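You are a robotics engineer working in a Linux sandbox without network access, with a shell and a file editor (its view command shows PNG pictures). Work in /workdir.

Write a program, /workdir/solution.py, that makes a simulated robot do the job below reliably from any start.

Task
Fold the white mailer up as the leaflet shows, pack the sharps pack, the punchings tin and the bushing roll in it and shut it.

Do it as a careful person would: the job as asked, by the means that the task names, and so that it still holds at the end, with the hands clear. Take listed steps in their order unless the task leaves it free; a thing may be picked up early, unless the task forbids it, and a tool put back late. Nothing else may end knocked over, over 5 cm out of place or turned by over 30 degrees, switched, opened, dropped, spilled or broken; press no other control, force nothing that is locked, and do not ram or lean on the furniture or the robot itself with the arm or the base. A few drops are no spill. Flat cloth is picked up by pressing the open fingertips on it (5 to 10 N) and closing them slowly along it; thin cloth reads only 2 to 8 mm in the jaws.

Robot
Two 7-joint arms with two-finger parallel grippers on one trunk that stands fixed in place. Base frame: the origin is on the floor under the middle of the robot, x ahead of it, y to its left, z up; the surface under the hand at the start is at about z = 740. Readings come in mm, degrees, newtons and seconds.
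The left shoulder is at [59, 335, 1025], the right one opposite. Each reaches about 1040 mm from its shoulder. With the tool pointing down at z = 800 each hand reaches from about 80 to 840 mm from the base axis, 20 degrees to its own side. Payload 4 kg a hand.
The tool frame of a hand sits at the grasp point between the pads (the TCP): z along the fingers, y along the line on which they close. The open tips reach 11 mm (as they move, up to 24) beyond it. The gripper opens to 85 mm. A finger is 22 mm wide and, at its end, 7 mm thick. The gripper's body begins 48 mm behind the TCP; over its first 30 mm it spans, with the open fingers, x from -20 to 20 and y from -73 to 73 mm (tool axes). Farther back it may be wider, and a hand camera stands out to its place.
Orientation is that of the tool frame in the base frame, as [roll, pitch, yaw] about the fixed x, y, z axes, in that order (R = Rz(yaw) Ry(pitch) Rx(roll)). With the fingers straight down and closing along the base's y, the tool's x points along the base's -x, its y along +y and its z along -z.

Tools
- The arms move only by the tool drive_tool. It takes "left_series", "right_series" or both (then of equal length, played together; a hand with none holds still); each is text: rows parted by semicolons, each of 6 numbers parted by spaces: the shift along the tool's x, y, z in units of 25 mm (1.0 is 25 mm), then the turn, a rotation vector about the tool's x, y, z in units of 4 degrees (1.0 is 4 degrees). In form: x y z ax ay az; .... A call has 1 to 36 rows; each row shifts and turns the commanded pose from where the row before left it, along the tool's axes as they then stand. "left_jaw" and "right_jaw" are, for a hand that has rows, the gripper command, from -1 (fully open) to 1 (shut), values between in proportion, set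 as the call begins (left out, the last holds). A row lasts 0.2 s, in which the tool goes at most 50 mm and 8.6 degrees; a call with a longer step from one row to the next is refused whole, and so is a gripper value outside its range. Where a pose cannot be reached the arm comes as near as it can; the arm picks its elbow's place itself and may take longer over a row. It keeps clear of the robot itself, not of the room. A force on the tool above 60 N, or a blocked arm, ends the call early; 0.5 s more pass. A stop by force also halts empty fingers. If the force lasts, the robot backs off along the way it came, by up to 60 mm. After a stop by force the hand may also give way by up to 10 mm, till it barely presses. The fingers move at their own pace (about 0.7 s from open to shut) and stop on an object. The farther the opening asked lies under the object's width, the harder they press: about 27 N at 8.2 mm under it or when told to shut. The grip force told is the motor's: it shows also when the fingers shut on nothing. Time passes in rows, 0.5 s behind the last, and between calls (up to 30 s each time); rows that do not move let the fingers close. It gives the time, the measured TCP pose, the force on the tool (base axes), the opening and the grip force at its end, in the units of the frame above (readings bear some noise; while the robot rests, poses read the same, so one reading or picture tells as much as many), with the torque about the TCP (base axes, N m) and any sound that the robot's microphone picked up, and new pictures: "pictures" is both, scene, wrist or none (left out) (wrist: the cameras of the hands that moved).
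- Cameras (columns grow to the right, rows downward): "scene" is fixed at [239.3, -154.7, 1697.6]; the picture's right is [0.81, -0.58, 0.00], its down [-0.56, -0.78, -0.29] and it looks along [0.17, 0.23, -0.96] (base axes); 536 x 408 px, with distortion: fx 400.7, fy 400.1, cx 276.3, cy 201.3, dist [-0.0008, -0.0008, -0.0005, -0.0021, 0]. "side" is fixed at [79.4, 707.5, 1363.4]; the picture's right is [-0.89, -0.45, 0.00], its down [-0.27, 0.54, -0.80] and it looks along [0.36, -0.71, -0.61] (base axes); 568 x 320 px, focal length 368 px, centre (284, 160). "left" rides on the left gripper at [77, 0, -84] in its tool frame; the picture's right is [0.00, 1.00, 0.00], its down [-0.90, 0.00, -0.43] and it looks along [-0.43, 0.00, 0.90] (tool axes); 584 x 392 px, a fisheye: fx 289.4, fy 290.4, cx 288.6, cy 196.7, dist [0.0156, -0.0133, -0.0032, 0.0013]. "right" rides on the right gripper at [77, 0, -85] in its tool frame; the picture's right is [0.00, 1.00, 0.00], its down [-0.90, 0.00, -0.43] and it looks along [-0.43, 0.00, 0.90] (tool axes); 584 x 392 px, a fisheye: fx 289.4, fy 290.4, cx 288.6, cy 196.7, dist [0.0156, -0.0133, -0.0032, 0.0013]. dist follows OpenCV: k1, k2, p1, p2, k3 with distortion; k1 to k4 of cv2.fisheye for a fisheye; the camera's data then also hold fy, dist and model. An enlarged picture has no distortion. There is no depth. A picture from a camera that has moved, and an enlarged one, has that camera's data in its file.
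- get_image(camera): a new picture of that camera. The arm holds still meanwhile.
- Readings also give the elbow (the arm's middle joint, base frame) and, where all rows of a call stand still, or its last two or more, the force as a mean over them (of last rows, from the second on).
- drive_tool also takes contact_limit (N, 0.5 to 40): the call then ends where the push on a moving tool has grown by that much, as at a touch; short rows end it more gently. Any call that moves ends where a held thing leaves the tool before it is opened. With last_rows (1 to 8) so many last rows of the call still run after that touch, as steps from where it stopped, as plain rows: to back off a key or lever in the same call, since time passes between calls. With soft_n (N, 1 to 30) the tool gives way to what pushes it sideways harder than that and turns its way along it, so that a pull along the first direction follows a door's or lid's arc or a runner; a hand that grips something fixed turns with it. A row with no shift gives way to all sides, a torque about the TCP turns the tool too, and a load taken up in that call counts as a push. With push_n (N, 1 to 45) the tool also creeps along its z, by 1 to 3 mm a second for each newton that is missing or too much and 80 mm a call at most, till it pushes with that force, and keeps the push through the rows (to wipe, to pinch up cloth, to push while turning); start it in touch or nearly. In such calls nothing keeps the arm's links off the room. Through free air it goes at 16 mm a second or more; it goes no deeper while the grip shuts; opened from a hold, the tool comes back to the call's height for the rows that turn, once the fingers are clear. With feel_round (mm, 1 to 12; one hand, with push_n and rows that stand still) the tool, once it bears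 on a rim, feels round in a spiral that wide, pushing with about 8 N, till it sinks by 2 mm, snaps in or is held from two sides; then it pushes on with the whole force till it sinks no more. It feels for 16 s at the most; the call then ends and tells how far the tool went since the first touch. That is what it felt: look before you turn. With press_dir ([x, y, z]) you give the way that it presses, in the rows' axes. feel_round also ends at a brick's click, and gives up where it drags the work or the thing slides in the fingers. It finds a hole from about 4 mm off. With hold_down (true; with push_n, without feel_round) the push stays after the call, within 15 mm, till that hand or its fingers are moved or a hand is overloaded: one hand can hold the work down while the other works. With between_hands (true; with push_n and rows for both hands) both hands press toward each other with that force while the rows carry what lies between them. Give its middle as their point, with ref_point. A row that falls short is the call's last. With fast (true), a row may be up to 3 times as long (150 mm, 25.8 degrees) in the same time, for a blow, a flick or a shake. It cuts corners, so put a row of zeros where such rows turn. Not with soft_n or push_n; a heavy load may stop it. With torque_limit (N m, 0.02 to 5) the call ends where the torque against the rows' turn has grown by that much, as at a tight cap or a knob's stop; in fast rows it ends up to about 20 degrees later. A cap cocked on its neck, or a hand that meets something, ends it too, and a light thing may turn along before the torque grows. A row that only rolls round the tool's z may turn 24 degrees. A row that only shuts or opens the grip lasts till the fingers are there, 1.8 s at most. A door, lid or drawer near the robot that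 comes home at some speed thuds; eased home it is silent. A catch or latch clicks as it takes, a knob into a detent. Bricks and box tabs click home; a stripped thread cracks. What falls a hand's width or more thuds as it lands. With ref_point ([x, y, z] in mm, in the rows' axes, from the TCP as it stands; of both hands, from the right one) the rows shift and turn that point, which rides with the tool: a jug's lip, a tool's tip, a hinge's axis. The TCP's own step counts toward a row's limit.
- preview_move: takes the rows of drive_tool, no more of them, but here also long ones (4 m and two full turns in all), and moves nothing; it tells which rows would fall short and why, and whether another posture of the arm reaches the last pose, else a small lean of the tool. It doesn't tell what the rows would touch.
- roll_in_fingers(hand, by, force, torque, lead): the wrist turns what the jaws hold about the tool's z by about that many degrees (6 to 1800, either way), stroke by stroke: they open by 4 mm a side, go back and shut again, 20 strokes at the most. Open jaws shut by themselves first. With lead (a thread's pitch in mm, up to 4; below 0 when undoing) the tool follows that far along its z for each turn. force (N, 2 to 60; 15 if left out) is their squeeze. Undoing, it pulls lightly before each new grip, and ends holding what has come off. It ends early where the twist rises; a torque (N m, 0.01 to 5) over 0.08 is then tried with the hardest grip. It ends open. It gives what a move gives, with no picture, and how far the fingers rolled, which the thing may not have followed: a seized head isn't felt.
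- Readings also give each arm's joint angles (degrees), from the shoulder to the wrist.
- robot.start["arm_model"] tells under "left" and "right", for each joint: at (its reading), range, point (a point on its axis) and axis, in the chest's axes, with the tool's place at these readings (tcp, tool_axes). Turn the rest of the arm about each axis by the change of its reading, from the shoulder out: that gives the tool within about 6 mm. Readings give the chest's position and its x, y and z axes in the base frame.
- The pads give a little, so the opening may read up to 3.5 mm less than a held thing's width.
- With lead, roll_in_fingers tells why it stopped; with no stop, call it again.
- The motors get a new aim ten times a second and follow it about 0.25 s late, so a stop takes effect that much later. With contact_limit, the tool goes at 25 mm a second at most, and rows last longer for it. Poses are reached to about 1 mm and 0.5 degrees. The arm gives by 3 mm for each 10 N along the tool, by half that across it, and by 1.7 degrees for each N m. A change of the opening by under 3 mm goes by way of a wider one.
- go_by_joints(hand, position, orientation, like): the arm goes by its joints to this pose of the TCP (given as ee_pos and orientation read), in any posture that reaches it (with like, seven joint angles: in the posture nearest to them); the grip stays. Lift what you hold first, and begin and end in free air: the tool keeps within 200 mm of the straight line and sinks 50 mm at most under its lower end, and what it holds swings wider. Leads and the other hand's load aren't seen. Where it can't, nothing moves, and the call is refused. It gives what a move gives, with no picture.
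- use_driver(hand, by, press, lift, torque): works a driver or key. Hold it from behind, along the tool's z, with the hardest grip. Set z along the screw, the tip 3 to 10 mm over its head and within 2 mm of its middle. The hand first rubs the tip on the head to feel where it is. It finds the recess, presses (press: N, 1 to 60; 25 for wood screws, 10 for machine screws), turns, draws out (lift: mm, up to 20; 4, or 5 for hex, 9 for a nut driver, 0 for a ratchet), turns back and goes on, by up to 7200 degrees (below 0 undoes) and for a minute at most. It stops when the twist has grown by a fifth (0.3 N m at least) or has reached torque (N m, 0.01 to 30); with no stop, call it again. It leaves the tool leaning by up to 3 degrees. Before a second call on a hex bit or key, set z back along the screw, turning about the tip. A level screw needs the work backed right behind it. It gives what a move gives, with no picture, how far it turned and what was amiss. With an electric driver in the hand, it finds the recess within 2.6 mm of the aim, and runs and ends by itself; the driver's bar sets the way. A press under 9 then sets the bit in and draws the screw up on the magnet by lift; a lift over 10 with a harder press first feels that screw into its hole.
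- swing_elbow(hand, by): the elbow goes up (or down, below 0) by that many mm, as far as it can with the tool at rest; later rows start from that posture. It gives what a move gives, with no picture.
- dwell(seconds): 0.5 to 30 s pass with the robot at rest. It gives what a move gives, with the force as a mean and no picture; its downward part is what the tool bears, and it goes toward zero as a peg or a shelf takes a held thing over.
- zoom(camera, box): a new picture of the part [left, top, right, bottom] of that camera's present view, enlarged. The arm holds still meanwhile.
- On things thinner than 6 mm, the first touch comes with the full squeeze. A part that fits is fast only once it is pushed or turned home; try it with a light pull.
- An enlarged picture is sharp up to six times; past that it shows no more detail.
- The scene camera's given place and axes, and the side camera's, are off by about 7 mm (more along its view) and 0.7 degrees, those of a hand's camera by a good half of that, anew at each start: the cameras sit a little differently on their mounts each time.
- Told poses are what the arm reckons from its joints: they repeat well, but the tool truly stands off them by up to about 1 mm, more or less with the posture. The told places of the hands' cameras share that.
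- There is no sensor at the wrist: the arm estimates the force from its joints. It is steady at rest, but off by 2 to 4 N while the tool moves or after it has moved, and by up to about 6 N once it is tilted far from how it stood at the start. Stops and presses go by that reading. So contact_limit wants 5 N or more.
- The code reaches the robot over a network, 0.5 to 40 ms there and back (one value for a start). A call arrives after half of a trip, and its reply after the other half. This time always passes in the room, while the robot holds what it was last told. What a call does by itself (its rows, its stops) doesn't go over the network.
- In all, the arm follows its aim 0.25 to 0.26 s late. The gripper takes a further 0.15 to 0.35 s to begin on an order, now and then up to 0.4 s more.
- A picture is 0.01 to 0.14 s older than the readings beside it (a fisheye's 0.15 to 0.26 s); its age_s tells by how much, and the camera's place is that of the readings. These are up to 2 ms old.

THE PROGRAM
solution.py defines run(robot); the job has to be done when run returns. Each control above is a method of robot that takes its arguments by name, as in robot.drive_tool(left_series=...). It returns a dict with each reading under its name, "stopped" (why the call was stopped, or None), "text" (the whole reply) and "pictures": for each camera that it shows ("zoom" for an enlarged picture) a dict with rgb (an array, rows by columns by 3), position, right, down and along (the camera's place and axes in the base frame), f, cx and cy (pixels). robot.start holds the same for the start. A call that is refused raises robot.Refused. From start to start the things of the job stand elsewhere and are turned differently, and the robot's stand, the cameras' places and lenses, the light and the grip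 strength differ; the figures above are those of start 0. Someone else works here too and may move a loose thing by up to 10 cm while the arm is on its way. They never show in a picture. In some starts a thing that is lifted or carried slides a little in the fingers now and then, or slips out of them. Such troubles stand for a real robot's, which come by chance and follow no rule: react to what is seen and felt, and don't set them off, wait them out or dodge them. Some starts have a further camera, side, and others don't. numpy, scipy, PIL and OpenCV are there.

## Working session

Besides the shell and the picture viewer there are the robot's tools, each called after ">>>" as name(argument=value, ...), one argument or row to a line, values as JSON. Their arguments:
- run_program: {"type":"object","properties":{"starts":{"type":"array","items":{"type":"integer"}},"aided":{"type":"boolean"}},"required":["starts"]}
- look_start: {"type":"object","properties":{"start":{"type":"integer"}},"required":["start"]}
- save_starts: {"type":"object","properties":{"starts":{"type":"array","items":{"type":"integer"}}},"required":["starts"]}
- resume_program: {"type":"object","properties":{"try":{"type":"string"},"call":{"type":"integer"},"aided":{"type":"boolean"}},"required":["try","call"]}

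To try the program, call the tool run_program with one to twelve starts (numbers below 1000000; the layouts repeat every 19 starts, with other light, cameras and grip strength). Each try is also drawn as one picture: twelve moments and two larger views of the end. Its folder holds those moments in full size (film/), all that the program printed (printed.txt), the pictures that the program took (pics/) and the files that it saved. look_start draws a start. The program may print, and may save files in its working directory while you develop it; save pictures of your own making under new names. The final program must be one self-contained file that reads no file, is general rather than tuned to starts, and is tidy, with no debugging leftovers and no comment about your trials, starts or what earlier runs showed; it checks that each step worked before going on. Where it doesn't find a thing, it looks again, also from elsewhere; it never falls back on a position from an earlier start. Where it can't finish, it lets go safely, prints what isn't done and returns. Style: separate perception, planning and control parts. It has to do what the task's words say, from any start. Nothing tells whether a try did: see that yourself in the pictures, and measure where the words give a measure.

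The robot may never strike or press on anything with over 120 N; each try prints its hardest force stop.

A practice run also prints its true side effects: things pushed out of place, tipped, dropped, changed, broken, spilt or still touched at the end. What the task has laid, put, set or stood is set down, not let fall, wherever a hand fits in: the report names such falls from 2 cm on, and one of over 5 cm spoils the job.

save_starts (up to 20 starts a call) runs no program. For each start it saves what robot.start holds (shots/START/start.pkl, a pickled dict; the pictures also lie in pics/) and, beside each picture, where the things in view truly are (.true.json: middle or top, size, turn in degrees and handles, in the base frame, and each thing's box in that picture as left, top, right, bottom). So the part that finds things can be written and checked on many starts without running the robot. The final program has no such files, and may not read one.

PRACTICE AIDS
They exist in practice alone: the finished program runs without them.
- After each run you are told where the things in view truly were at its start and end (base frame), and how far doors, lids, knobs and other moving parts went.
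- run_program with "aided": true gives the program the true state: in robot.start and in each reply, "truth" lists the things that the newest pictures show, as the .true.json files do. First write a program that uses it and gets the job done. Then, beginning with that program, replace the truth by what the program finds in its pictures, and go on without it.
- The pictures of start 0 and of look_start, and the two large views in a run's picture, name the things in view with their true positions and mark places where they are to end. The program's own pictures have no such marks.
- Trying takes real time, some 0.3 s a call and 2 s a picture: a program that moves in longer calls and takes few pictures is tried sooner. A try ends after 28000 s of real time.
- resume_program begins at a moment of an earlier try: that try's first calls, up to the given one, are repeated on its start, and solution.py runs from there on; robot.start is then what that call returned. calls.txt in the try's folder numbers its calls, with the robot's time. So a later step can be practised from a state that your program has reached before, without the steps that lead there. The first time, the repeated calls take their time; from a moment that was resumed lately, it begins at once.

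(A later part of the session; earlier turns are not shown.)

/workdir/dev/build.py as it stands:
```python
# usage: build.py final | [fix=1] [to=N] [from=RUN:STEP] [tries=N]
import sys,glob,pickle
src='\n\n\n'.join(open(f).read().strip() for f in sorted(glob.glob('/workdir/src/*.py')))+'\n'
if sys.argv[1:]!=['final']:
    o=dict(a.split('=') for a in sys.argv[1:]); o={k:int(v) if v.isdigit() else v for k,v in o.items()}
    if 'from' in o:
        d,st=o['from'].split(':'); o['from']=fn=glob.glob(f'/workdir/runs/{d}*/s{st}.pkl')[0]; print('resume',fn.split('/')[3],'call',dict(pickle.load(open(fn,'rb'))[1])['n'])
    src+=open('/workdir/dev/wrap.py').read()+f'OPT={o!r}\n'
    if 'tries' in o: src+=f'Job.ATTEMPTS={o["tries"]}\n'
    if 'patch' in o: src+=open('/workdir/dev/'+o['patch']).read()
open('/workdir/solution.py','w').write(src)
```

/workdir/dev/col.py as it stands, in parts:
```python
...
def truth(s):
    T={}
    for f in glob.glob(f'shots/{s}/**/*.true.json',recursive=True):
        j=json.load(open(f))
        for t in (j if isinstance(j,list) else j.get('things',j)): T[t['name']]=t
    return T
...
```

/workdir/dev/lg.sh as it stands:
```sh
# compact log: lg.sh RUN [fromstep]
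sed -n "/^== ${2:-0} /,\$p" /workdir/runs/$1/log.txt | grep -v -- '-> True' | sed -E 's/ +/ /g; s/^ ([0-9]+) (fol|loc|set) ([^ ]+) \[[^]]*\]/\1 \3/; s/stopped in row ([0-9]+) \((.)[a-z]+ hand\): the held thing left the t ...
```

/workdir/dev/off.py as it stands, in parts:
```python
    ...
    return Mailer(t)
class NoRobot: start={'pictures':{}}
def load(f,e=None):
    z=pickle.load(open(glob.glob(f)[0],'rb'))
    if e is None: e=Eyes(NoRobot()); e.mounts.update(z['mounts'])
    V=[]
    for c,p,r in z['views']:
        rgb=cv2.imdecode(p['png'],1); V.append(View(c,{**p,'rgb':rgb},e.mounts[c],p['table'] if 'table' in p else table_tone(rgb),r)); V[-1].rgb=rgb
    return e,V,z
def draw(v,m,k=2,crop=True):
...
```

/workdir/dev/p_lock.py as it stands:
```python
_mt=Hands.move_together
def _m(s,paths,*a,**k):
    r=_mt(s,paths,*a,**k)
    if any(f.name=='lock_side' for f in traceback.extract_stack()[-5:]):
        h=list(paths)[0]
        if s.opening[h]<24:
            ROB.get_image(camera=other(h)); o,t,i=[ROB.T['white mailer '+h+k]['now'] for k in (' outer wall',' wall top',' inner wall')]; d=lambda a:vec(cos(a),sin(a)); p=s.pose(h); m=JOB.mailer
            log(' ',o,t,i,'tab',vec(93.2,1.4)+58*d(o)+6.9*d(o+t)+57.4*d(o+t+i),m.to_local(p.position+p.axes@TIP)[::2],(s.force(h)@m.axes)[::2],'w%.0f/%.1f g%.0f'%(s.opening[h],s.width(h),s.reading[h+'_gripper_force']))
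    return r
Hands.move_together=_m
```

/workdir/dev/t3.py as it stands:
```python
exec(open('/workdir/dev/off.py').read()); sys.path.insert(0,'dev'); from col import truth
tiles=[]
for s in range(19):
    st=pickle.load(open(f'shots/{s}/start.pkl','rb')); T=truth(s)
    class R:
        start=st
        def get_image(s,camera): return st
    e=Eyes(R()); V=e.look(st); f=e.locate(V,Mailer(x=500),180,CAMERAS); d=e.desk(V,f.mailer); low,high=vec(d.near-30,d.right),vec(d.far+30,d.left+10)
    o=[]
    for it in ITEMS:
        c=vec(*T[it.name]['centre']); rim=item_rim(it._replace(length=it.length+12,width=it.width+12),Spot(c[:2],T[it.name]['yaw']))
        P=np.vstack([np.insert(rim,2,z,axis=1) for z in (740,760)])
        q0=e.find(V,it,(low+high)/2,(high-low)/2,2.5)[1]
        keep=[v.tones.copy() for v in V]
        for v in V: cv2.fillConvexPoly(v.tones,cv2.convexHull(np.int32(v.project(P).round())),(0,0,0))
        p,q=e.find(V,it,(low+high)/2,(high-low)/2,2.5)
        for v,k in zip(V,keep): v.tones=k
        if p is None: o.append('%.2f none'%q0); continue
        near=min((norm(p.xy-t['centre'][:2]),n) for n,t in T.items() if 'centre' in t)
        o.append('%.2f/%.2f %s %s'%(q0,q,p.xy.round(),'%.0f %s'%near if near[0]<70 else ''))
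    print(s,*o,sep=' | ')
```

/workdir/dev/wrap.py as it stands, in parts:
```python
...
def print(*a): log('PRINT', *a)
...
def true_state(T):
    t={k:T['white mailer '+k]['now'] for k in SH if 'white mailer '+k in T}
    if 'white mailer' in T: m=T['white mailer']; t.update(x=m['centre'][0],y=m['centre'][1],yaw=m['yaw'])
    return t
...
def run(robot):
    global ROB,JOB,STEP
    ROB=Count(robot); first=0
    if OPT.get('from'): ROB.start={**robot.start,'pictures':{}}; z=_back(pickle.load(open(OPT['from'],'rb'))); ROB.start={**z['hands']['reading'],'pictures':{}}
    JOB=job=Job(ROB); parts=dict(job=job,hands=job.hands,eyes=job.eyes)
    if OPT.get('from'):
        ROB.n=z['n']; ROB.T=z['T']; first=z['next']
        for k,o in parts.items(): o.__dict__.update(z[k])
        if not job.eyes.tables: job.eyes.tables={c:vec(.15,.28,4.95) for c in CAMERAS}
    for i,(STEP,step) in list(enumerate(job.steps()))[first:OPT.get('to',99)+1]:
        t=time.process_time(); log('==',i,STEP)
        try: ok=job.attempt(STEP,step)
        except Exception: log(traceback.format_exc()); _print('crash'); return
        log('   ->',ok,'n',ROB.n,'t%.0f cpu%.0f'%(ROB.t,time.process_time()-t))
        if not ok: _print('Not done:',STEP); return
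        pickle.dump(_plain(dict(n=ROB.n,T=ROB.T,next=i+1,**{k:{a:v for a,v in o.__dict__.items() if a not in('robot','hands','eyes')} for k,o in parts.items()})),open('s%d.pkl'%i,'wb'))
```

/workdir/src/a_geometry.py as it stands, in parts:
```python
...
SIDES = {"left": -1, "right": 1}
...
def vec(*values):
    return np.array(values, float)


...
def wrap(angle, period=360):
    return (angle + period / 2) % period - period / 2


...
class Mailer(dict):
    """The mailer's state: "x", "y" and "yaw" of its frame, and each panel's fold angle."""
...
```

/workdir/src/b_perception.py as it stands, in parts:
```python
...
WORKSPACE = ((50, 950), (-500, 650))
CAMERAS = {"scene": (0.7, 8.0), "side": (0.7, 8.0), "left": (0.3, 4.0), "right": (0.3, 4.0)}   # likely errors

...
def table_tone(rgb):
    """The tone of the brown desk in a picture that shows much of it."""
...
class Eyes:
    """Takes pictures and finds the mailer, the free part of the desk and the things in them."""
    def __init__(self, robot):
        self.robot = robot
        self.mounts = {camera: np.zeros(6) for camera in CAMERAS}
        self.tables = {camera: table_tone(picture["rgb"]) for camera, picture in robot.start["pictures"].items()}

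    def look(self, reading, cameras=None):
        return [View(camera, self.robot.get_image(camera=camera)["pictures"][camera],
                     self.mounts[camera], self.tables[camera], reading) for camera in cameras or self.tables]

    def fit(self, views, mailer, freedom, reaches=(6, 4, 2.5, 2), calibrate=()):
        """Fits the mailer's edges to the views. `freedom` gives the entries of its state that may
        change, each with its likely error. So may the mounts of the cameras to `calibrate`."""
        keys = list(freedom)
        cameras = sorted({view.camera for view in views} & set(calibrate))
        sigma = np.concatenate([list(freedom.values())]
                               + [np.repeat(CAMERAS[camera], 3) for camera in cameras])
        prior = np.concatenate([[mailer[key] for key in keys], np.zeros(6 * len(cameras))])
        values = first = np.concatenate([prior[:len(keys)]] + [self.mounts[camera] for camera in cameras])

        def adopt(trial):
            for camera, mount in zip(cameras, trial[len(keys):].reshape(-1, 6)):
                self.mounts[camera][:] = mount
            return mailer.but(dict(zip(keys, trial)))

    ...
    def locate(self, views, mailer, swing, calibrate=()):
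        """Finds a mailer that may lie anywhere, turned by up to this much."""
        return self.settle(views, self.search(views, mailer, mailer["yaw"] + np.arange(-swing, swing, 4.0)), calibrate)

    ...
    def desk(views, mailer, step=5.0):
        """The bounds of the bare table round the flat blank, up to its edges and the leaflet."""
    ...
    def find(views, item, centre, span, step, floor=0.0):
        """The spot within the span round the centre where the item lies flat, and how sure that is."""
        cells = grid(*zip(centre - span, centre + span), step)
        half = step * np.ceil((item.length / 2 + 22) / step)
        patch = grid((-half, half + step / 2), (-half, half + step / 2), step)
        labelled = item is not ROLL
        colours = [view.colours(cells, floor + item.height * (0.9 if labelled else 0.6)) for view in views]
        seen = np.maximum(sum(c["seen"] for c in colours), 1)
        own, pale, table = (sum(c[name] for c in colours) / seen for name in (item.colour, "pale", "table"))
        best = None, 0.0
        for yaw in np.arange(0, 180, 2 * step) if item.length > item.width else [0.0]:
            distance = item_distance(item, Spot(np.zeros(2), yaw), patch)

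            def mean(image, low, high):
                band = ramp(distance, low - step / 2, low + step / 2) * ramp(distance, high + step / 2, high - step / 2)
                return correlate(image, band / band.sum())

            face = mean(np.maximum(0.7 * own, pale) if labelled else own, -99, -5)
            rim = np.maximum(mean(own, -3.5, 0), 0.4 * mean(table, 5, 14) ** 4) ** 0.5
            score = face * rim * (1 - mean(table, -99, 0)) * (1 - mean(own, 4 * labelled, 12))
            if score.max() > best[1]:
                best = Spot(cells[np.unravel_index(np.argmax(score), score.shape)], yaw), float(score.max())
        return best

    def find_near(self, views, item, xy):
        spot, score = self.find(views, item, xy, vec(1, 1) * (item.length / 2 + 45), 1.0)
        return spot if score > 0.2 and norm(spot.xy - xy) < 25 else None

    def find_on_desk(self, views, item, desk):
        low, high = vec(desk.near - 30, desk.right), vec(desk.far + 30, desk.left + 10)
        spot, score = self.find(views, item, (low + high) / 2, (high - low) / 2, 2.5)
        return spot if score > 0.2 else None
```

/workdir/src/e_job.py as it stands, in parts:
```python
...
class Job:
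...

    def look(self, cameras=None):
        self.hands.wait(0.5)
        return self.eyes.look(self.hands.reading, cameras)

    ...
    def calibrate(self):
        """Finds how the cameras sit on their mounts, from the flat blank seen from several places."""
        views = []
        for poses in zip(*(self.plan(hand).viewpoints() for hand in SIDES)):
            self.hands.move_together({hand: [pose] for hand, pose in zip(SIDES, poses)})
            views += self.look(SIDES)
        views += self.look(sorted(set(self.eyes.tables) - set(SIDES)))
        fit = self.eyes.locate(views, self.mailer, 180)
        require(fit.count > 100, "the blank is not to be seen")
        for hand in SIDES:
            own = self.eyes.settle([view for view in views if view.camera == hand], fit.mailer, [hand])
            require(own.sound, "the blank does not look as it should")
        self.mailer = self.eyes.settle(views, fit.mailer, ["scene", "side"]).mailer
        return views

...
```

View /workdir/dev/m0.png

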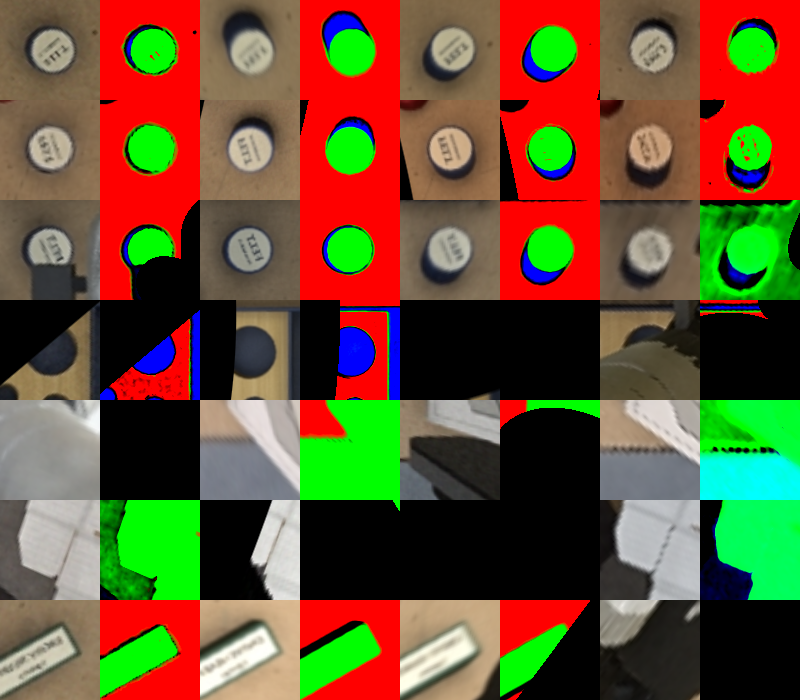

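```bash
cd /workdir && python - <<'EOF'
import re
f='src/b_perception.py'; s=open(f).read()
s=s.replace("np.maximum(0.7 * own, pale)","np.maximum(0.5 * own, pale)")
s=s.replace("0.4 * mean(table, 5, 14) ** 4) ** 0.5","0.4 * mean(table, 7, 14) ** 8) ** 0.5")
s=s.replace("(1 - mean(own, 4 * labelled, 12))","(1 - mean(own, 4 * labelled, 14)) ** 2")
open(f,'w').write(s)
EOF
python dev/t3.py | sed 's/white mailer//g' | cut -c1-130
```

```text
0 | 0.41/0.15 [422. -90.] 6 punchings tin | 0.45/0.15 [ 542. -132.] 35 sharps pack | 0.72/0.00 [715. 440.] 
1 | 0.58/0.13 [412. 345.] 10  left inner wall | 0.53/0.23 [ 742. -112.] 23 sharps pack | 0.80 none
2 | 0.45/0.10 [ 588. -165.] 2 punchings tin | 0.44/0.28 [642. 172.]  | 0.77/0.00 [530. 408.] 
3 | 0.46/0.15 [ 422. -130.] 5 punchings tin | 0.44/0.18 [545. -98.] 30 sharps pack | 0.68/0.00 [ 202. -102.] 
4 | 0.48/0.13 [575.  35.] 12 punchings tin | 0.42/0.32 [ 362. -298.]  | 0.76/0.00 [192.  85.] 
5 | 0.55/0.14 [ 470. -152.] 24 punchings tin | 0.41/0.18 [ 695. -198.] 26 sharps pack | 0.68/0.00 [420. 348.] 64  left wall top
6 | 0.46/0.14 [ 340. -228.] 14 punchings tin | 0.54/0.19 [ 440. -288.] 27 sharps pack | 0.78 none
7 | 0.57/0.12 [ 420. -172.] 22 punchings tin | 0.51/0.36 [720. 380.]  | 0.76/0.00 [225.  98.] 
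8 | 0.61/0.14 [ 458. -162.] 12 punchings tin | 0.52/0.17 [ 608. -202.] 24 sharps pack | 0.76/0.00 [232. 240.] 
9 | 0.52/0.15 [322. -25.] 20 punchings tin | 0.50/0.20 [440. -90.] 28 sharps pack | 0.73 none
10 | 0.54/0.14 [ 370. -200.] 9 punchings tin | 0.55/0.18 [ 692. -225.] 29 sharps pack | 0.79 none
11 | 0.57/0.13 [ 342. -152.] 21 punchings tin | 0.41/0.19 [ 548. -180.] 31 sharps pack | 0.72/0.00 [545. 250.] 27  left lid wing
12 | 0.55/0.15 [ 275. -168.] 8 punchings tin | 0.41/0.20 [ 488. -220.] 31 sharps pack | 0.79 none
13 | 0.53/0.08 [598. -22.] 30 punchings tin | 0.48/0.33 [310. 275.] 26  left wall top | 0.80/0.00 [235. 102.] 
14 | 0.54/0.08 [ 542. -180.] 0 punchings tin | 0.43/0.27 [278. 242.]  | 0.83 none
15 | 0.38/0.14 [ 388. -172.] 3 punchings tin | 0.45/0.15 [ 715. -240.] 26 sharps pack | 0.72 none
16 | 0.46/0.12 [ 395. -270.] 24 punchings tin | 0.48/0.16 [ 495. -255.] 35 sharps pack | 0.74/0.00 [355. 290.] 
17 | 0.59/0.15 [ 470. -125.] 7 punchings tin | 0.53/0.20 [ 688. -182.] 21 sharps pack | 0.82 none
18 | 0.46/0.05 [ 340. -190.] 18 punchings tin | 0.42/0.31 [240. 235.]  | 0.73 none
```

```bash
cd /workdir && python - <<'EOF'
f='src/b_perception.py'; s=open(f).read()
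s=s.replace('CAMERAS = {"scene": (0.7, 8.0), "side": (0.7, 8.0), "left": (0.3, 4.0), "right": (0.3, 4.0)}','CAMERAS = {"scene": (0.7, 8.0), "left": (0.3, 4.0), "right": (0.3, 4.0)}')
s=s.replace('{camera: table_tone(picture["rgb"]) for camera, picture in robot.start["pictures"].items()}','{camera: table_tone(robot.start["pictures"][camera]["rgb"]) for camera in CAMERAS}')
s=s.replace('def look(self, reading, cameras=None):','def look(self, reading, cameras=CAMERAS):').replace('for camera in cameras or self.tables]','for camera in cameras]')
s=s.replace('score > 0.2 and','score > 0.25 and').replace('score > 0.2 else','score > 0.27 else')
s=s.replace('vec(desk.near - 30, desk.right), vec(desk.far + 30, desk.left + 10)','vec(desk.near - 30, desk.right), vec(desk.far + 30, desk.left + 10)')
open(f,'w').write(s)
f='src/e_job.py'; s=open(f).read()
s=s.replace('def look(self, cameras=None):','def look(self, cameras=CAMERAS):')
s=s.replace('self.look(sorted(set(self.eyes.tables) - set(SIDES)))','self.look(["scene"])').replace('["scene", "side"]','["scene"]')
open(f,'w').write(s)
f='dev/off.py'; s=open(f).read()
s=s.replace("class NoRobot: start={'pictures':{}}","class NoRobot: start={'pictures':{c:{'rgb':np.zeros((2,2,3))} for c in CAMERAS}}").replace("for c,p,r in z['views']:\n","for c,p,r in z['views']:\n        if c=='side': continue\n")
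open(f,'w').write(s)
f='dev/wrap.py'; s=open(f).read()
s=s.replace("ROB.start={**z['hands']['reading'],'pictures':{}}","ROB.start={**z['hands']['reading'],'pictures':{c:{'rgb':np.zeros((2,2,3))} for c in CAMERAS}}")
open(f,'w').write(s)
EOF
python dev/t3.py | sed 's/white mailer//g' | cut -c1-130; cat > dev/t5.py <<'EOF'
exec(open('/workdir/dev/off.py').read()); sys.path.insert(0,'dev'); from col import truth
for s in range(19):
    st=pickle.load(open(f'shots/{s}/start.pkl','rb')); T=truth(s)
    class R:
        start=st
        def get_image(s,camera): return st
    e=Eyes(R()); V=e.look(st); f=e.locate(V,Mailer(x=500),180,CAMERAS); d=e.desk(V,f.mailer); t=true_state(T)
    print(s,'%.2f'%f.support,f.count,vec(*[f.mailer[k]-t[k] for k in ('x','y','yaw')]),vec(*d))
print([k for k in T if 'mailer' not in k])
EOF
python dev/t5.py
```

```text
0 | 0.51/0.14 [ 425. -102.] 11 punchings tin | 0.58/0.20 [ 542. -132.] 35 sharps pack | 0.81 none
1 | 0.58/0.14 [415. 338.] 2  left inner wall | 0.55/0.23 [ 742. -115.] 24 sharps pack | 0.83 none
2 | 0.61/0.14 [ 592. -168.] 4 punchings tin | 0.56/0.23 [ 380. -138.] 25 sharps pack | 0.82/0.00 [242. 335.] 
3 | 0.55/0.15 [ 425. -140.] 6 punchings tin | 0.54/0.21 [ 548. -100.] 31 sharps pack | 0.77/0.00 [ 205. -105.] 
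4 | 0.52/0.13 [572.  35.] 12 punchings tin | 0.41/0.15 [470. -88.] 30 sharps pack | 0.74 none
5 | 0.56/0.14 [392. 305.] 32  left wall top | 0.54/0.19 [ 695. -198.] 26 sharps pack | 0.80 none
6 | 0.50/0.14 [ 340. -230.] 16 punchings tin | 0.61/0.21 [ 440. -290.] 29 sharps pack | 0.80 none
7 | 0.61/0.13 [325. 315.] 62  left outer wall | 0.52/0.22 [ 610. -105.] 29 sharps pack | 0.75 none
8 | 0.71/0.14 [ 460. -180.] 6 punchings tin | 0.52/0.19 [ 608. -205.] 25 sharps pack | 0.79 none
9 | 0.60/0.15 [325. -28.] 17 punchings tin | 0.60/0.22 [440. -92.] 30 sharps pack | 0.80 none
10 | 0.56/0.14 [ 370. -198.] 7 punchings tin | 0.55/0.19 [ 692. -228.] 28 sharps pack | 0.77 none
11 | 0.67/0.14 [ 350. -162.] 9 punchings tin | 0.57/0.20 [ 548. -182.] 34 sharps pack | 0.76 none
12 | 0.59/0.15 [ 275. -172.] 3 punchings tin | 0.57/0.23 [ 488. -215.] 26 sharps pack | 0.81 none
13 | 0.55/0.13 [582.  -8.] 19 punchings tin | 0.57/0.19 [ 712. -150.] 29 sharps pack | 0.82 none
14 | 0.60/0.14 [ 530. -162.] 21 punchings tin | 0.54/0.22 [ 462. -125.] 27 sharps pack | 0.82 none
15 | 0.54/0.14 [ 388. -172.] 3 punchings tin | 0.57/0.20 [ 712. -242.] 24 sharps pack | 0.80 none
16 | 0.56/0.13 [ 402. -275.] 15 punchings tin | 0.59/0.21 [ 495. -258.] 36 sharps pack | 0.77 none
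17 | 0.58/0.15 [ 470. -125.] 7 punchings tin | 0.52/0.20 [ 688. -185.] 23 sharps pack | 0.84 none
18 | 0.54/0.13 [310. 315.] 67  left outer wall | 0.54/0.17 [ 655. -170.] 26 sharps pack | 0.80 none
0 0.98 609 [-3.44 -4.58  0.08] [ 245.  720. -195.  445.]
1 0.97 666 [ 0.24 -0.74  0.2 ] [ 300.    768.75 -190.    450.  ]
2 0.91 758 [-1.66 -0.22 -0.26] [ 245.  710. -240.  400.]
3 0.97 613 [ 0.94 -4.84 -0.1 ] [ 200.  680. -245.  395.]
4 0.96 582 [2.79 0.2  0.27] [ 200.  680. -140.  500.]
5 0.81 675 [-0.3  -4.1  -0.24] [ 290.  785. -245.  395.]
6 0.94 732 [-0.13 -3.43 -0.32] [ 300.  770. -340.  295.]
7 0.98 617 [ 0.88 -3.12  0.39] [ 250.  715. -245.  395.]
8 0.99 594 [-1.82  0.26 -0.07] [ 240.  715. -290.  350.]
9 0.90 720 [-0.76 -2.77 -0.13] [ 245.  730. -190.  445.]
10 0.95 733 [ 0.71 -1.13 -0.18] [ 300.  780. -290.  350.]
11 0.97 723 [-1.96 -3.72 -0.14] [ 250.    721.25 -245.    395.  ]
12 0.97 662 [ 2.23 -2.51  0.02] [ 200.  680. -290.  345.]
13 0.92 664 [ 3.11 -2.69 -0.21] [ 250.  735. -240.  395.]
14 0.93 635 [ 0.41 -2.66 -0.07] [ 200.  670. -240.  395.]
15 0.93 612 [-0.78 -3.16 -0.4 ] [ 250.  730. -290.  350.]
16 0.98 793 [-3.25 -4.39 -0.26] [ 295.  765. -345.  295.]
17 0.87 746 [4.21 1.11 0.03] [ 305.  770. -240.  400.]
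18 0.95 625 [-4.41 -1.72  0.02] [ 195.  675. -240.  400.]
['sharps pack', 'punchings tin', 'bushing roll', 'care kit case']
```

```bash
cd /workdir && sed -i 's/score > 0.27 else/score > 0.3 else/' src/b_perception.py && python dev/dry.py 4 15 2>&1 | tail -8; python dev/build.py fix=1 tries=2 patch=p_lock.py
```

```text
{'sharps pack': Spot(xy=array([ 0., 30.]), yaw=180.0), 'punchings tin': Spot(xy=array([-44., -18.]), yaw=180.0), 'bushing roll': Spot(xy=array([ 23., -17.]), yaw=180.0)}
4 t 491.99999999999903 pics 115
15 fold in the right back ear 267 486
15 roll and lock the left side 271 434
{'sharps pack': Spot(xy=array([ 0., 30.]), yaw=180.0), 'punchings tin': Spot(xy=array([302.5, -17.5]), yaw=90.0), 'bushing roll': Spot(xy=array([372.5, -62.5]), yaw=90.0)}
{'sharps pack': Spot(xy=array([ 0., 30.]), yaw=180.0), 'punchings tin': Spot(xy=array([-44., -18.]), yaw=180.0), 'bushing roll': Spot(xy=array([372.5, -62.5]), yaw=90.0)}
{'sharps pack': Spot(xy=array([ 0., 30.]), yaw=180.0), 'punchings tin': Spot(xy=array([-44., -18.]), yaw=180.0), 'bushing roll': Spot(xy=array([ 23., -17.]), yaw=180.0)}
15 t 482.599999999999 pics 113
```

>>> run_program(
  starts=[4,9,15],
  aided=true,
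)

```text
start 4: the program ran to its end; ended at 687 s after 490 calls; force stops 0; side effects: none; picture: runs/040_start4/film.png
truly, at the start (base frame, mm): white mailer middle [319.0, 162.0, 741.0], turned -64.0 degrees; sharps pack middle [500.0, -91.0, 748.0], turned -3.0 degrees; white mailer inside top [323.0, 164.0, 743.0], turned -64.0 degrees; punchings tin middle [576.0, 47.0, 749.0], turned -41.0 degrees; bushing roll middle [611.0, -81.0, 748.0], turned -70.0 degrees; small cleaner bottle middle [487.0, -450.0, 786.0], turned -90.0 degrees; care kit case middle [417.0, -245.0, 754.0], turned -90.0 degrees; polish bottle middle [497.0, -540.0, 791.0], turned -90.0 degrees; white mailer lid middle [476.0, 239.0, 741.0], turned to -0.0 degrees (shut 90.0, open 0.0); white mailer left lid wing middle [431.0, 333.0, 741.0], turned to 0.0 degrees (shut 90.0, open 0.0); humidity gauge middle [347.0, -450.0, 755.0], turned -90.0 degrees; white mailer tuck flap middle [550.0, 276.0, 741.0], turned to -0.0 degrees (shut 90.0, open 0.0); white mailer back wall middle [398.0, 201.0, 741.0], turned to -0.0 degrees (shut 90.0, open 0.0); oil bottle middle [392.0, -535.0, 780.0], turned -90.0 degrees; white mailer left back ear middle [346.0, 305.0, 741.0], turned to 0.0 degrees (shut 90.0, open 0.0); white mailer right lid wing middle [523.0, 147.0, 741.0], turned to 0.0 degrees (shut 90.0, open 0.0)
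truly, at the end (base frame, mm): white mailer middle [376.0, 156.0, 741.0], turned -90.0 degrees; sharps pack middle [404.0, 156.0, 751.0], turned -90.0 degrees; white mailer inside top [380.0, 156.0, 743.0], turned -90.0 degrees; punchings tin middle [360.0, 200.0, 752.0], turned -39.0 degrees; bushing roll middle [359.0, 132.0, 751.0], turned -45.0 degrees; white mailer left wall top middle [376.0, 246.0, 800.0], turned to 86.5 degrees (shut 90.0, open 0.0); white mailer right wall top middle [377.0, 66.0, 801.0], turned to 69.8 degrees (shut 90.0, open 0.0); white mailer left outer wall middle [376.0, 250.0, 771.0], turned to 89.5 degrees (shut 90.0, open 0.0); white mailer left front ear middle [341.0, 246.0, 771.0], turned to 89.5 degrees (shut 90.0, open 0.0); white mailer right front ear middle [342.0, 66.0, 771.0], turned to 89.5 degrees (shut 90.0, open 0.0); white mailer right outer wall middle [377.0, 63.0, 771.0], turned to 89.7 degrees (shut 90.0, open 0.0); white mailer left inner wall middle [376.0, 242.0, 771.0], turned to 92.7 degrees (shut 90.0, open 0.0); white mailer right inner wall middle [377.0, 70.0, 773.0], turned to 107.1 degrees (shut 90.0, open 0.0); white mailer left lid wing middle [449.0, 237.0, 861.0], turned to 93.4 degrees (shut 90.0, open 0.0); white mailer left back ear middle [411.0, 246.0, 772.0], turned to 89.5 degrees (shut 90.0, open 0.0); white mailer right lid wing middle [450.0, 76.0, 861.0], turned to 94.1 degrees (shut 90.0, open 0.0)
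truly, parts that move: white mailer lid turns from 90 (shut) to 0 (open) degrees: -0 at the start, -52 to -0 on the way, -23 at the end; white mailer left lid wing turns from 90 (shut) to 0 (open) degrees: 0 at the start, 0 to 160.4 on the way, 93.4 at the end; white mailer tuck flap turns from 90 (shut) to 0 (open) degrees: -0 at the start, -0 to 47.3 on the way, 47.3 at the end; white mailer back wall turns from 90 (shut) to 0 (open) degrees: -0 at the start, -0 to 146.7 on the way, 84.5 at the end; white mailer left back ear turns from 90 (shut) to 0 (open) degrees: 0 at the start, -12 to 157 on the way, 89.5 at the end; white mailer right lid wing turns from 90 (shut) to 0 (open) degrees: 0 at the start, -0.2 to 160.9 on the way, 94.1 at the end; white mailer left outer wall turns from 90 (shut) to 0 (open) degrees: -0 at the start, -0 to 90.5 on the way, 89.5 at the end; white mailer right inner wall turns from 90 (shut) to 0 (open) degrees: 0 at the start, 0 to 110.1 on the way, 107.1 at the end
Not done: shut the lid

start 9: the program ran to its end; ended at 741 s after 509 calls; force stops 0; side effects: none; picture: runs/040_start9/film.png
truly, at the start (base frame, mm): white mailer middle [474.0, 165.0, 741.0], turned 17.0 degrees; sharps pack middle [455.0, -66.0, 748.0], turned 65.0 degrees; white mailer inside top [473.0, 169.0, 743.0], turned 17.0 degrees; punchings tin middle [327.0, -44.0, 749.0], turned -98.0 degrees; bushing roll middle [355.0, -129.0, 748.0], turned 38.0 degrees; care kit case middle [467.0, -295.0, 754.0], turned -90.0 degrees; white mailer back wall middle [448.0, 249.0, 741.0], turned to -0.0 degrees (shut 90.0, open 0.0); white mailer lid middle [423.0, 332.0, 741.0], turned to -0.0 degrees (shut 90.0, open 0.0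); white mailer front wall middle [500.0, 81.0, 741.0], turned to 0.0 degrees (shut 90.0, open 0.0); white mailer right back ear middle [560.0, 282.0, 741.0], turned to 0.0 degrees (shut 90.0, open 0.0); white mailer right lid wing middle [521.0, 363.0, 741.0], turned to 0.0 degrees (shut 90.0, open 0.0); white mailer left front ear middle [389.0, 48.0, 741.0], turned to -0.0 degrees (shut 90.0, open 0.0); white mailer left lid wing middle [324.0, 302.0, 741.0], turned to 0.0 degrees (shut 90.0, open 0.0); white mailer left back ear middle [338.0, 214.0, 741.0], turned to 0.0 degrees (shut 90.0, open 0.0); white mailer tuck flap middle [398.0, 411.0, 741.0], turned to -0.0 degrees (shut 90.0, open 0.0); white mailer right outer wall middle [591.0, 201.0, 741.0], turned to -0.0 degrees (shut 90.0, open 0.0)
truly, at the end (base frame, mm): white mailer middle [409.0, 176.0, 741.0], turned -89.0 degrees; sharps pack middle [436.0, 176.0, 751.0], turned -90.0 degrees; white mailer inside top [413.0, 176.0, 743.0], turned -89.0 degrees; punchings tin middle [393.0, 221.0, 752.0], turned -96.0 degrees; bushing roll middle [393.0, 152.0, 751.0], turned 44.0 degrees; white mailer left wall top middle [407.0, 266.0, 799.0], turned to 90.7 degrees (shut 90.0, open 0.0); white mailer right wall top middle [410.0, 86.0, 799.0], turned to 93.4 degrees (shut 90.0, open 0.0); white mailer left outer wall middle [407.0, 270.0, 771.0], turned to 89.5 degrees (shut 90.0, open 0.0); white mailer right front ear middle [377.0, 86.0, 770.0], turned to 89.5 degrees (shut 90.0, open 0.0); white mailer right outer wall middle [410.0, 83.0, 771.0], turned to 89.5 degrees (shut 90.0, open 0.0); white mailer left front ear middle [374.0, 266.0, 770.0], turned to 89.5 degrees (shut 90.0, open 0.0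); white mailer left inner wall middle [407.0, 263.0, 771.0], turned to 88.6 degrees (shut 90.0, open 0.0); white mailer right inner wall middle [410.0, 90.0, 771.0], turned to 85.8 degrees (shut 90.0, open 0.0); white mailer left lid wing middle [482.0, 258.0, 861.0], turned to 93.4 degrees (shut 90.0, open 0.0); white mailer left back ear middle [442.0, 267.0, 771.0], turned to 89.5 degrees (shut 90.0, open 0.0); white mailer right back ear middle [445.0, 87.0, 771.0], turned to 89.5 degrees (shut 90.0, open 0.0)
truly, parts that move: white mailer back wall turns from 90 (shut) to 0 (open) degrees: -0 at the start, -0 to 151.9 on the way, 86 at the end; white mailer lid turns from 90 (shut) to 0 (open) degrees: -0 at the start, -58.5 to -0 on the way, -26.5 at the end; white mailer front wall turns from 90 (shut) to 0 (open) degrees: 0 at the start, 0 to 151.3 on the way, 89.2 at the end; white mailer right back ear turns from 90 (shut) to 0 (open) degrees: 0 at the start, -48.4 to 156.8 on the way, 89.5 at the end; white mailer right lid wing turns from 90 (shut) to 0 (open) degrees: 0 at the start, -0.4 to 160.8 on the way, 93.7 at the end; white mailer left front ear turns from 90 (shut) to 0 (open) degrees: -0 at the start, -45.8 to 158.6 on the way, 89.5 at the end; white mailer left lid wing turns from 90 (shut) to 0 (open) degrees: 0 at the start, 0 to 160.7 on the way, 93.4 at the end; white mailer left back ear turns from 90 (shut) to 0 (open) degrees: 0 at the start, -23.7 to 155.3 on the way, 89.5 at the end
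Not done: shut the lid

start 15: the program ran to its end; ended at 702 s after 510 calls; force stops 0; side effects: brass scrap was pushed out of place; picture: runs/040_start15/film.png
truly, at the start (base frame, mm): white mailer middle [485.0, 4.0, 741.0], turned -27.0 degrees; sharps pack middle [689.0, -244.0, 748.0], turned -179.0 degrees; white mailer inside top [487.0, 7.0, 743.0], turned -27.0 degrees; punchings tin middle [387.0, -170.0, 749.0], turned 72.0 degrees; bushing roll middle [341.0, -241.0, 748.0], turned 88.0 degrees; care kit case middle [467.0, -395.0, 754.0], turned -90.0 degrees; small cleaner bottle middle [537.0, -600.0, 786.0], turned -90.0 degrees; humidity gauge middle [397.0, -600.0, 755.0], turned -90.0 degrees; white mailer back wall middle [525.0, 82.0, 741.0], turned to -0.0 degrees (shut 90.0, open 0.0); white mailer right front ear middle [548.0, -127.0, 741.0], turned to -0.0 degrees (shut 90.0, open 0.0); white mailer right back ear middle [628.0, 27.0, 741.0], turned to 0.0 degrees (shut 90.0, open 0.0); white mailer lid middle [565.0, 159.0, 741.0], turned to -0.0 degrees (shut 90.0, open 0.0); white mailer right outer wall middle [593.0, -53.0, 741.0], turned to -0.0 degrees (shut 90.0, open 0.0); white mailer right lid wing middle [657.0, 112.0, 741.0], turned to 0.0 degrees (shut 90.0, open 0.0); white mailer left back ear middle [421.0, 134.0, 741.0], turned to 0.0 degrees (shut 90.0, open 0.0); white mailer right wall top middle [622.0, -67.0, 741.0], turned to 0.0 degrees (shut 90.0, open 0.0)
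truly, at the end (base frame, mm): white mailer middle [412.0, 131.0, 741.0], turned -89.0 degrees; sharps pack middle [440.0, 126.0, 751.0], turned 91.0 degrees; white mailer inside top [416.0, 131.0, 743.0], turned -89.0 degrees; punchings tin middle [396.0, 173.0, 752.0], turned 80.0 degrees; bushing roll middle [372.0, -109.0, 748.0], turned 110.0 degrees; white mailer left wall top middle [410.0, 221.0, 801.0], turned to 69.8 degrees (shut 90.0, open 0.0); white mailer right wall top middle [414.0, 41.0, 799.0], turned to 93.5 degrees (shut 90.0, open 0.0); scrap tray middle [400.0, 423.0, 754.0], turned -85.0 degrees; white mailer right front ear middle [379.0, 40.0, 771.0], turned to 89.5 degrees (shut 90.0, open 0.0); white mailer left outer wall middle [410.0, 224.0, 771.0], turned to 89.6 degrees (shut 90.0, open 0.0); white mailer right outer wall middle [414.0, 37.0, 771.0], turned to 89.5 degrees (shut 90.0, open 0.0); white mailer left front ear middle [376.0, 220.0, 771.0], turned to 89.5 degrees (shut 90.0, open 0.0); white mailer left inner wall middle [410.0, 216.0, 773.0], turned to 106.3 degrees (shut 90.0, open 0.0); white mailer right inner wall middle [414.0, 45.0, 771.0], turned to 85.8 degrees (shut 90.0, open 0.0); white mailer left lid wing middle [482.0, 213.0, 861.0], turned to 93.3 degrees (shut 90.0, open 0.0); white mailer left back ear middle [446.0, 222.0, 771.0], turned to 89.5 degrees (shut 90.0, open 0.0)
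truly, parts that move: white mailer back wall turns from 90 (shut) to 0 (open) degrees: -0 at the start, -0 to 146.4 on the way, 85.4 at the end; white mailer right front ear turns from 90 (shut) to 0 (open) degrees: -0 at the start, -29.1 to 158 on the way, 89.5 at the end; white mailer right back ear turns from 90 (shut) to 0 (open) degrees: 0 at the start, -27.9 to 158.5 on the way, 89.5 at the end; white mailer lid turns from 90 (shut) to 0 (open) degrees: -0 at the start, -49.4 to -0 on the way, -22.5 at the end; white mailer right outer wall turns from 90 (shut) to 0 (open) degrees: -0 at the start, -0 to 90.6 on the way, 89.5 at the end; white mailer right lid wing turns from 90 (shut) to 0 (open) degrees: 0 at the start, 0 to 160.1 on the way, 93.4 at the end; white mailer left back ear turns from 90 (shut) to 0 (open) degrees: 0 at the start, -12.1 to 154.8 on the way, 89.5 at the end; white mailer right wall top turns from 90 (shut) to 0 (open) degrees: 0 at the start, -1.6 to 98.6 on the way, 93.5 at the end
Not done: pack the bushing roll
```

```bash
cd /workdir && sh dev/lg.sh 040_start4 8
```

```text
== 8 roll and lock the left side
196 0.96/154 e [-1.6 1.3 0.3]
202 0.82/195 e [-1.6 0.9 0.5] F=89(87) Lo=18(18)
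 90.5 97.9 50.1 tab [55.9 9.4] [-81.2 31.8] [-5.6 5.4] w23/25.6 g4
 218 !! held l1
 90.3 98.6 57.8 tab [63.4 5.6] [-82.1 25. ] [3.2 0.9] w23/23.6 g2
 90.3 98.6 57.8 tab [63.4 5.6] [-82.1 25. ] [3.2 0.9] w23/23.6 g2
 90.1 98.5 60.1 tab [65.4 4.9] [-83.8 24.4] [3.1 0.3] w23/24.0 g1
 89.0 97.1 63.5 tab [67.3 4.9] [-84.1 24.7] [2.4 1.8] w16/21.2 g12
 89.0 78.4 90.7 tab [75.6 4.7] [-87.1 27.7] [2.8 -3.2] w0/16.0 g17
 88.8 78.8 87.4 tab [72.8 5.4] [-86.6 28.4] [2.6 -1.1] w17/18.0 g1
 88.9 80.8 86.9 tab [74.2 4.8] [-87.2 26.4] [4.1 3.2] w17/18.4 g2
 88.9 79.3 89.3 tab [75.1 4.8] [-86.6 26.1] [6.2 3.3] w8/16.4 g16
 89.9 71.5 108.6 tab [86.8 4.2] [-89.7 27.3] [-1.5 -4.2] w0/9.2 g16
 89.6 77.7 101.5 tab [85.7 3.5] [-89.5 27.5] [1.4 -0.6] w22/22.4 g0
 89.6 78.0 101.1 tab [85.6 3.5] [-89.8 78. ] [1.1 -1.4] w22/22.4 g0
 89.6 78.4 100.8 tab [85.7 3.4] [-89.6 78.1] [0.6 -1.1] w0/0.0 g16
 89.6 78.5 100.6 tab [85.6 3.4] [-88.1 64.9] [-0. 0.2] w0/0.0 g17
 244 !! heard: click, click
 90.2 84.5 94.7 tab [85.5 2.6] [-87.5 61.2] [-1.5 24.9] w0/0.0 g10
 89.9 86.0 93.2 tab [85.5 2.5] [-87.8 61.2] [0.5 19.7] w0/0.0 g10
 89.5 86.5 92.8 tab [85.6 2.5] [-88.8 64.7] [1.7 -1.3] w0/0.0 g16
 89.5 86.5 92.8 tab [85.6 2.5] [-190.3 109.4] [0.9 -0.3] w0/0.0 g16
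254 0.63/134 e [0.6 -2. 1.2] B=85(84) Lo=90(90) Lt=86(86) Li=93(93)
== 9 roll and lock the right side
260 0.74/210 e [1. -0.4 0.1]
267 0.87/139 e [0.7 -0.7 0.3]
273 0.86/178 e [1.5 -0.2 -0.7] Ro=17(18)
 90.5 94.3 53.8 tab [55.9 9.8] [81.2 31.8] [4.3 4.9] w23/25.6 g6
 289 !! held r1
 89.5 86.5 92.8 tab [85.6 2.5] [-16.5 8.2] [-0.7 38. ] w0/0.0 g10
 89.1 97.0 60.0 tab [64. 6.2] [82.7 24.5] [1. 1.7] w23/23.6 g2
 88.9 97.3 62.4 tab [66.5 5.2] [84.4 24. ] [-1.9 0.8] w23/23.2 g2
 89.0 96.6 64.2 tab [67.5 4.8] [84.1 24.3] [-1.9 1.5] w16/21.2 g9
 89.0 77.9 91.3 tab [75.8 4.8] [87. 27.6] [-0.9 -1.7] w0/15.6 g16
 89.2 73.8 98.1 tab [78.5 4.7] [87.8 28.3] [0. -0.3] w17/16.8 g0
 89.2 73.9 98.0 tab [78.5 4.7] [88.7 25.3] [-2.1 1.2] w17/17.2 g1
 89.3 72.2 101.0 tab [79.9 4.7] [87.5 24.7] [-3.8 0.3] w8/13.6 g12
 90.0 69.9 110.1 tab [86.7 4.4] [89.6 25.7] [-0.1 -9.3] w0/9.2 g16
 89.8 69.5 109.1 tab [85.3 4.5] [89.7 26. ] [0.6 -0.8] w22/22.4 g0
 89.8 69.5 109.1 tab [85.3 4.5] [89.7 79. ] [1.1 -1. ] w22/22.4 g0
 89.8 69.5 109.1 tab [85.3 4.5] [88.9 78.2] [1.1 0.4] w0/0.0 g16
 89.8 69.4 109.1 tab [85.2 4.5] [88.2 64.6] [-0.5 0.5] w0/0.0 g17
 90.4 68.7 109.8 tab [85.2 4.5] [87.7 62.1] [4.9 18.4] w0/0.0 g10
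 89.8 69.6 108.9 tab [85.2 4.5] [88.3 62.3] [0.5 20.4] w0/0.0 g10
 89.8 69.5 109.0 tab [85.2 4.5] [88.9 64.6] [0.4 -1.4] w0/0.0 g16
 89.8 69.5 108.9 tab [85.1 4.5] [189. 110.6] [-1.6 1.3] w0/0.0 g17
325 0.69/147 e [2.2 0. -0.7] Ro=90(90) Rt=86(70) Ri=93(109)
 OVERRIDE ['Rt', 'Ri']
== 10 fold in the right lid wing
327 0.69/132 e [2.3 0.1 -0.8] Rt=70(70) Ri=109(109)
343 0.72/189 e [1.4 0.6 0.4] Rw=95
== 11 fold in the left lid wing
349 0.55/164 e [-1.5 0.1 0.3]
357 0.66/122 e [-0.6 -1.3 0.7]
373 0.67/167 e [-1.1 -1.5 0.2] Lw=94
== 12 fold the tuck flap
384 0.55/254 e [-0.4 -1.3 1.1] lid=-24 tuck=50
== 13 pack the sharps pack
387 0.55/254 e [-0.3 -1.3 1.1]
 391 find_on_desk sharps pack (([500., -90.]), 175) score 0.59 e [0. 1.] 0
 394 find_near sharps pack (([500., -92.]), 176) score 0.88 e [0. -1.] 0
 397 find_near sharps pack (([500., -92.]), 176) score 0.82 e [0. -1.] 0
404 0.68/255 e [-1.5 -0.9 0.2]
 416 find_near sharps pack (([402.5, 154.2]), 90) score 0.84 e [-0.5 -1.8] 0
== 14 pack the punchings tin
420 0.58/269 e [0. -1.1 1.1]
 424 find_on_desk punchings tin (([272.5, -42.5]), 0) score 0.63 e [1.5 0.5] 0
 427 find_near punchings tin (([270.5, -43.5]), 0) score 0.70 e [-0.5 -0.5] 0
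 430 find_near punchings tin (([270.5, -43.5]), 0) score 0.73 e [-0.5 -0.5] 0
437 0.70/310 e [1.1 -0.9 0.2]
 449 find_near punchings tin (([360.9, 200. ]), 0) score 0.59 e [0.9 -0. ] 0
== 15 pack the bushing roll
453 0.60/275 e [0.1 -0.8 1. ]
 457 find_on_desk bushing roll (([610. , -82.5]), 0) score 0.72 e [-1. -1.5] 0
 460 find_near bushing roll (([612. , -82.5]), 0) score 0.89 e [1. -1.5] 0
 463 find_near bushing roll (([612. , -82.5]), 0) score 0.84 e [1. -1.5] 0
470 0.72/324 e [1. -1. 0.3]
 479 find_near bushing roll (([358.1, 131.9]), 0) score 0.77 e [-0.9 -0.1] 0
== 16 shut the lid
 481 !! left hand out of reach, approached as far as the arm can: row 23 (row 23: joint 6, 7 at its end (1 is at the shoulder); short by 2.0 mm and 4.0 degrees)
PRINT Could not shut the lid: an arm could not go on (approached as far as the arm can: row 23 (row 23: joint 6, 7 at its end (1 is at the shoulder); short by 2.0 mm and 
 486 !! left hand out of reach, approached as far as the arm can: row 23 (row 23: joint 6, 7 at its end (1 is at the shoulder); short by 2.0 mm and 3.0 degrees)
PRINT Could not shut the lid: an arm could not go on (approached as far as the arm can: row 23 (row 23: joint 6, 7 at its end (1 is at the shoulder); short by 2.0 mm and 
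 -> False n 490 t687 cpu0
```

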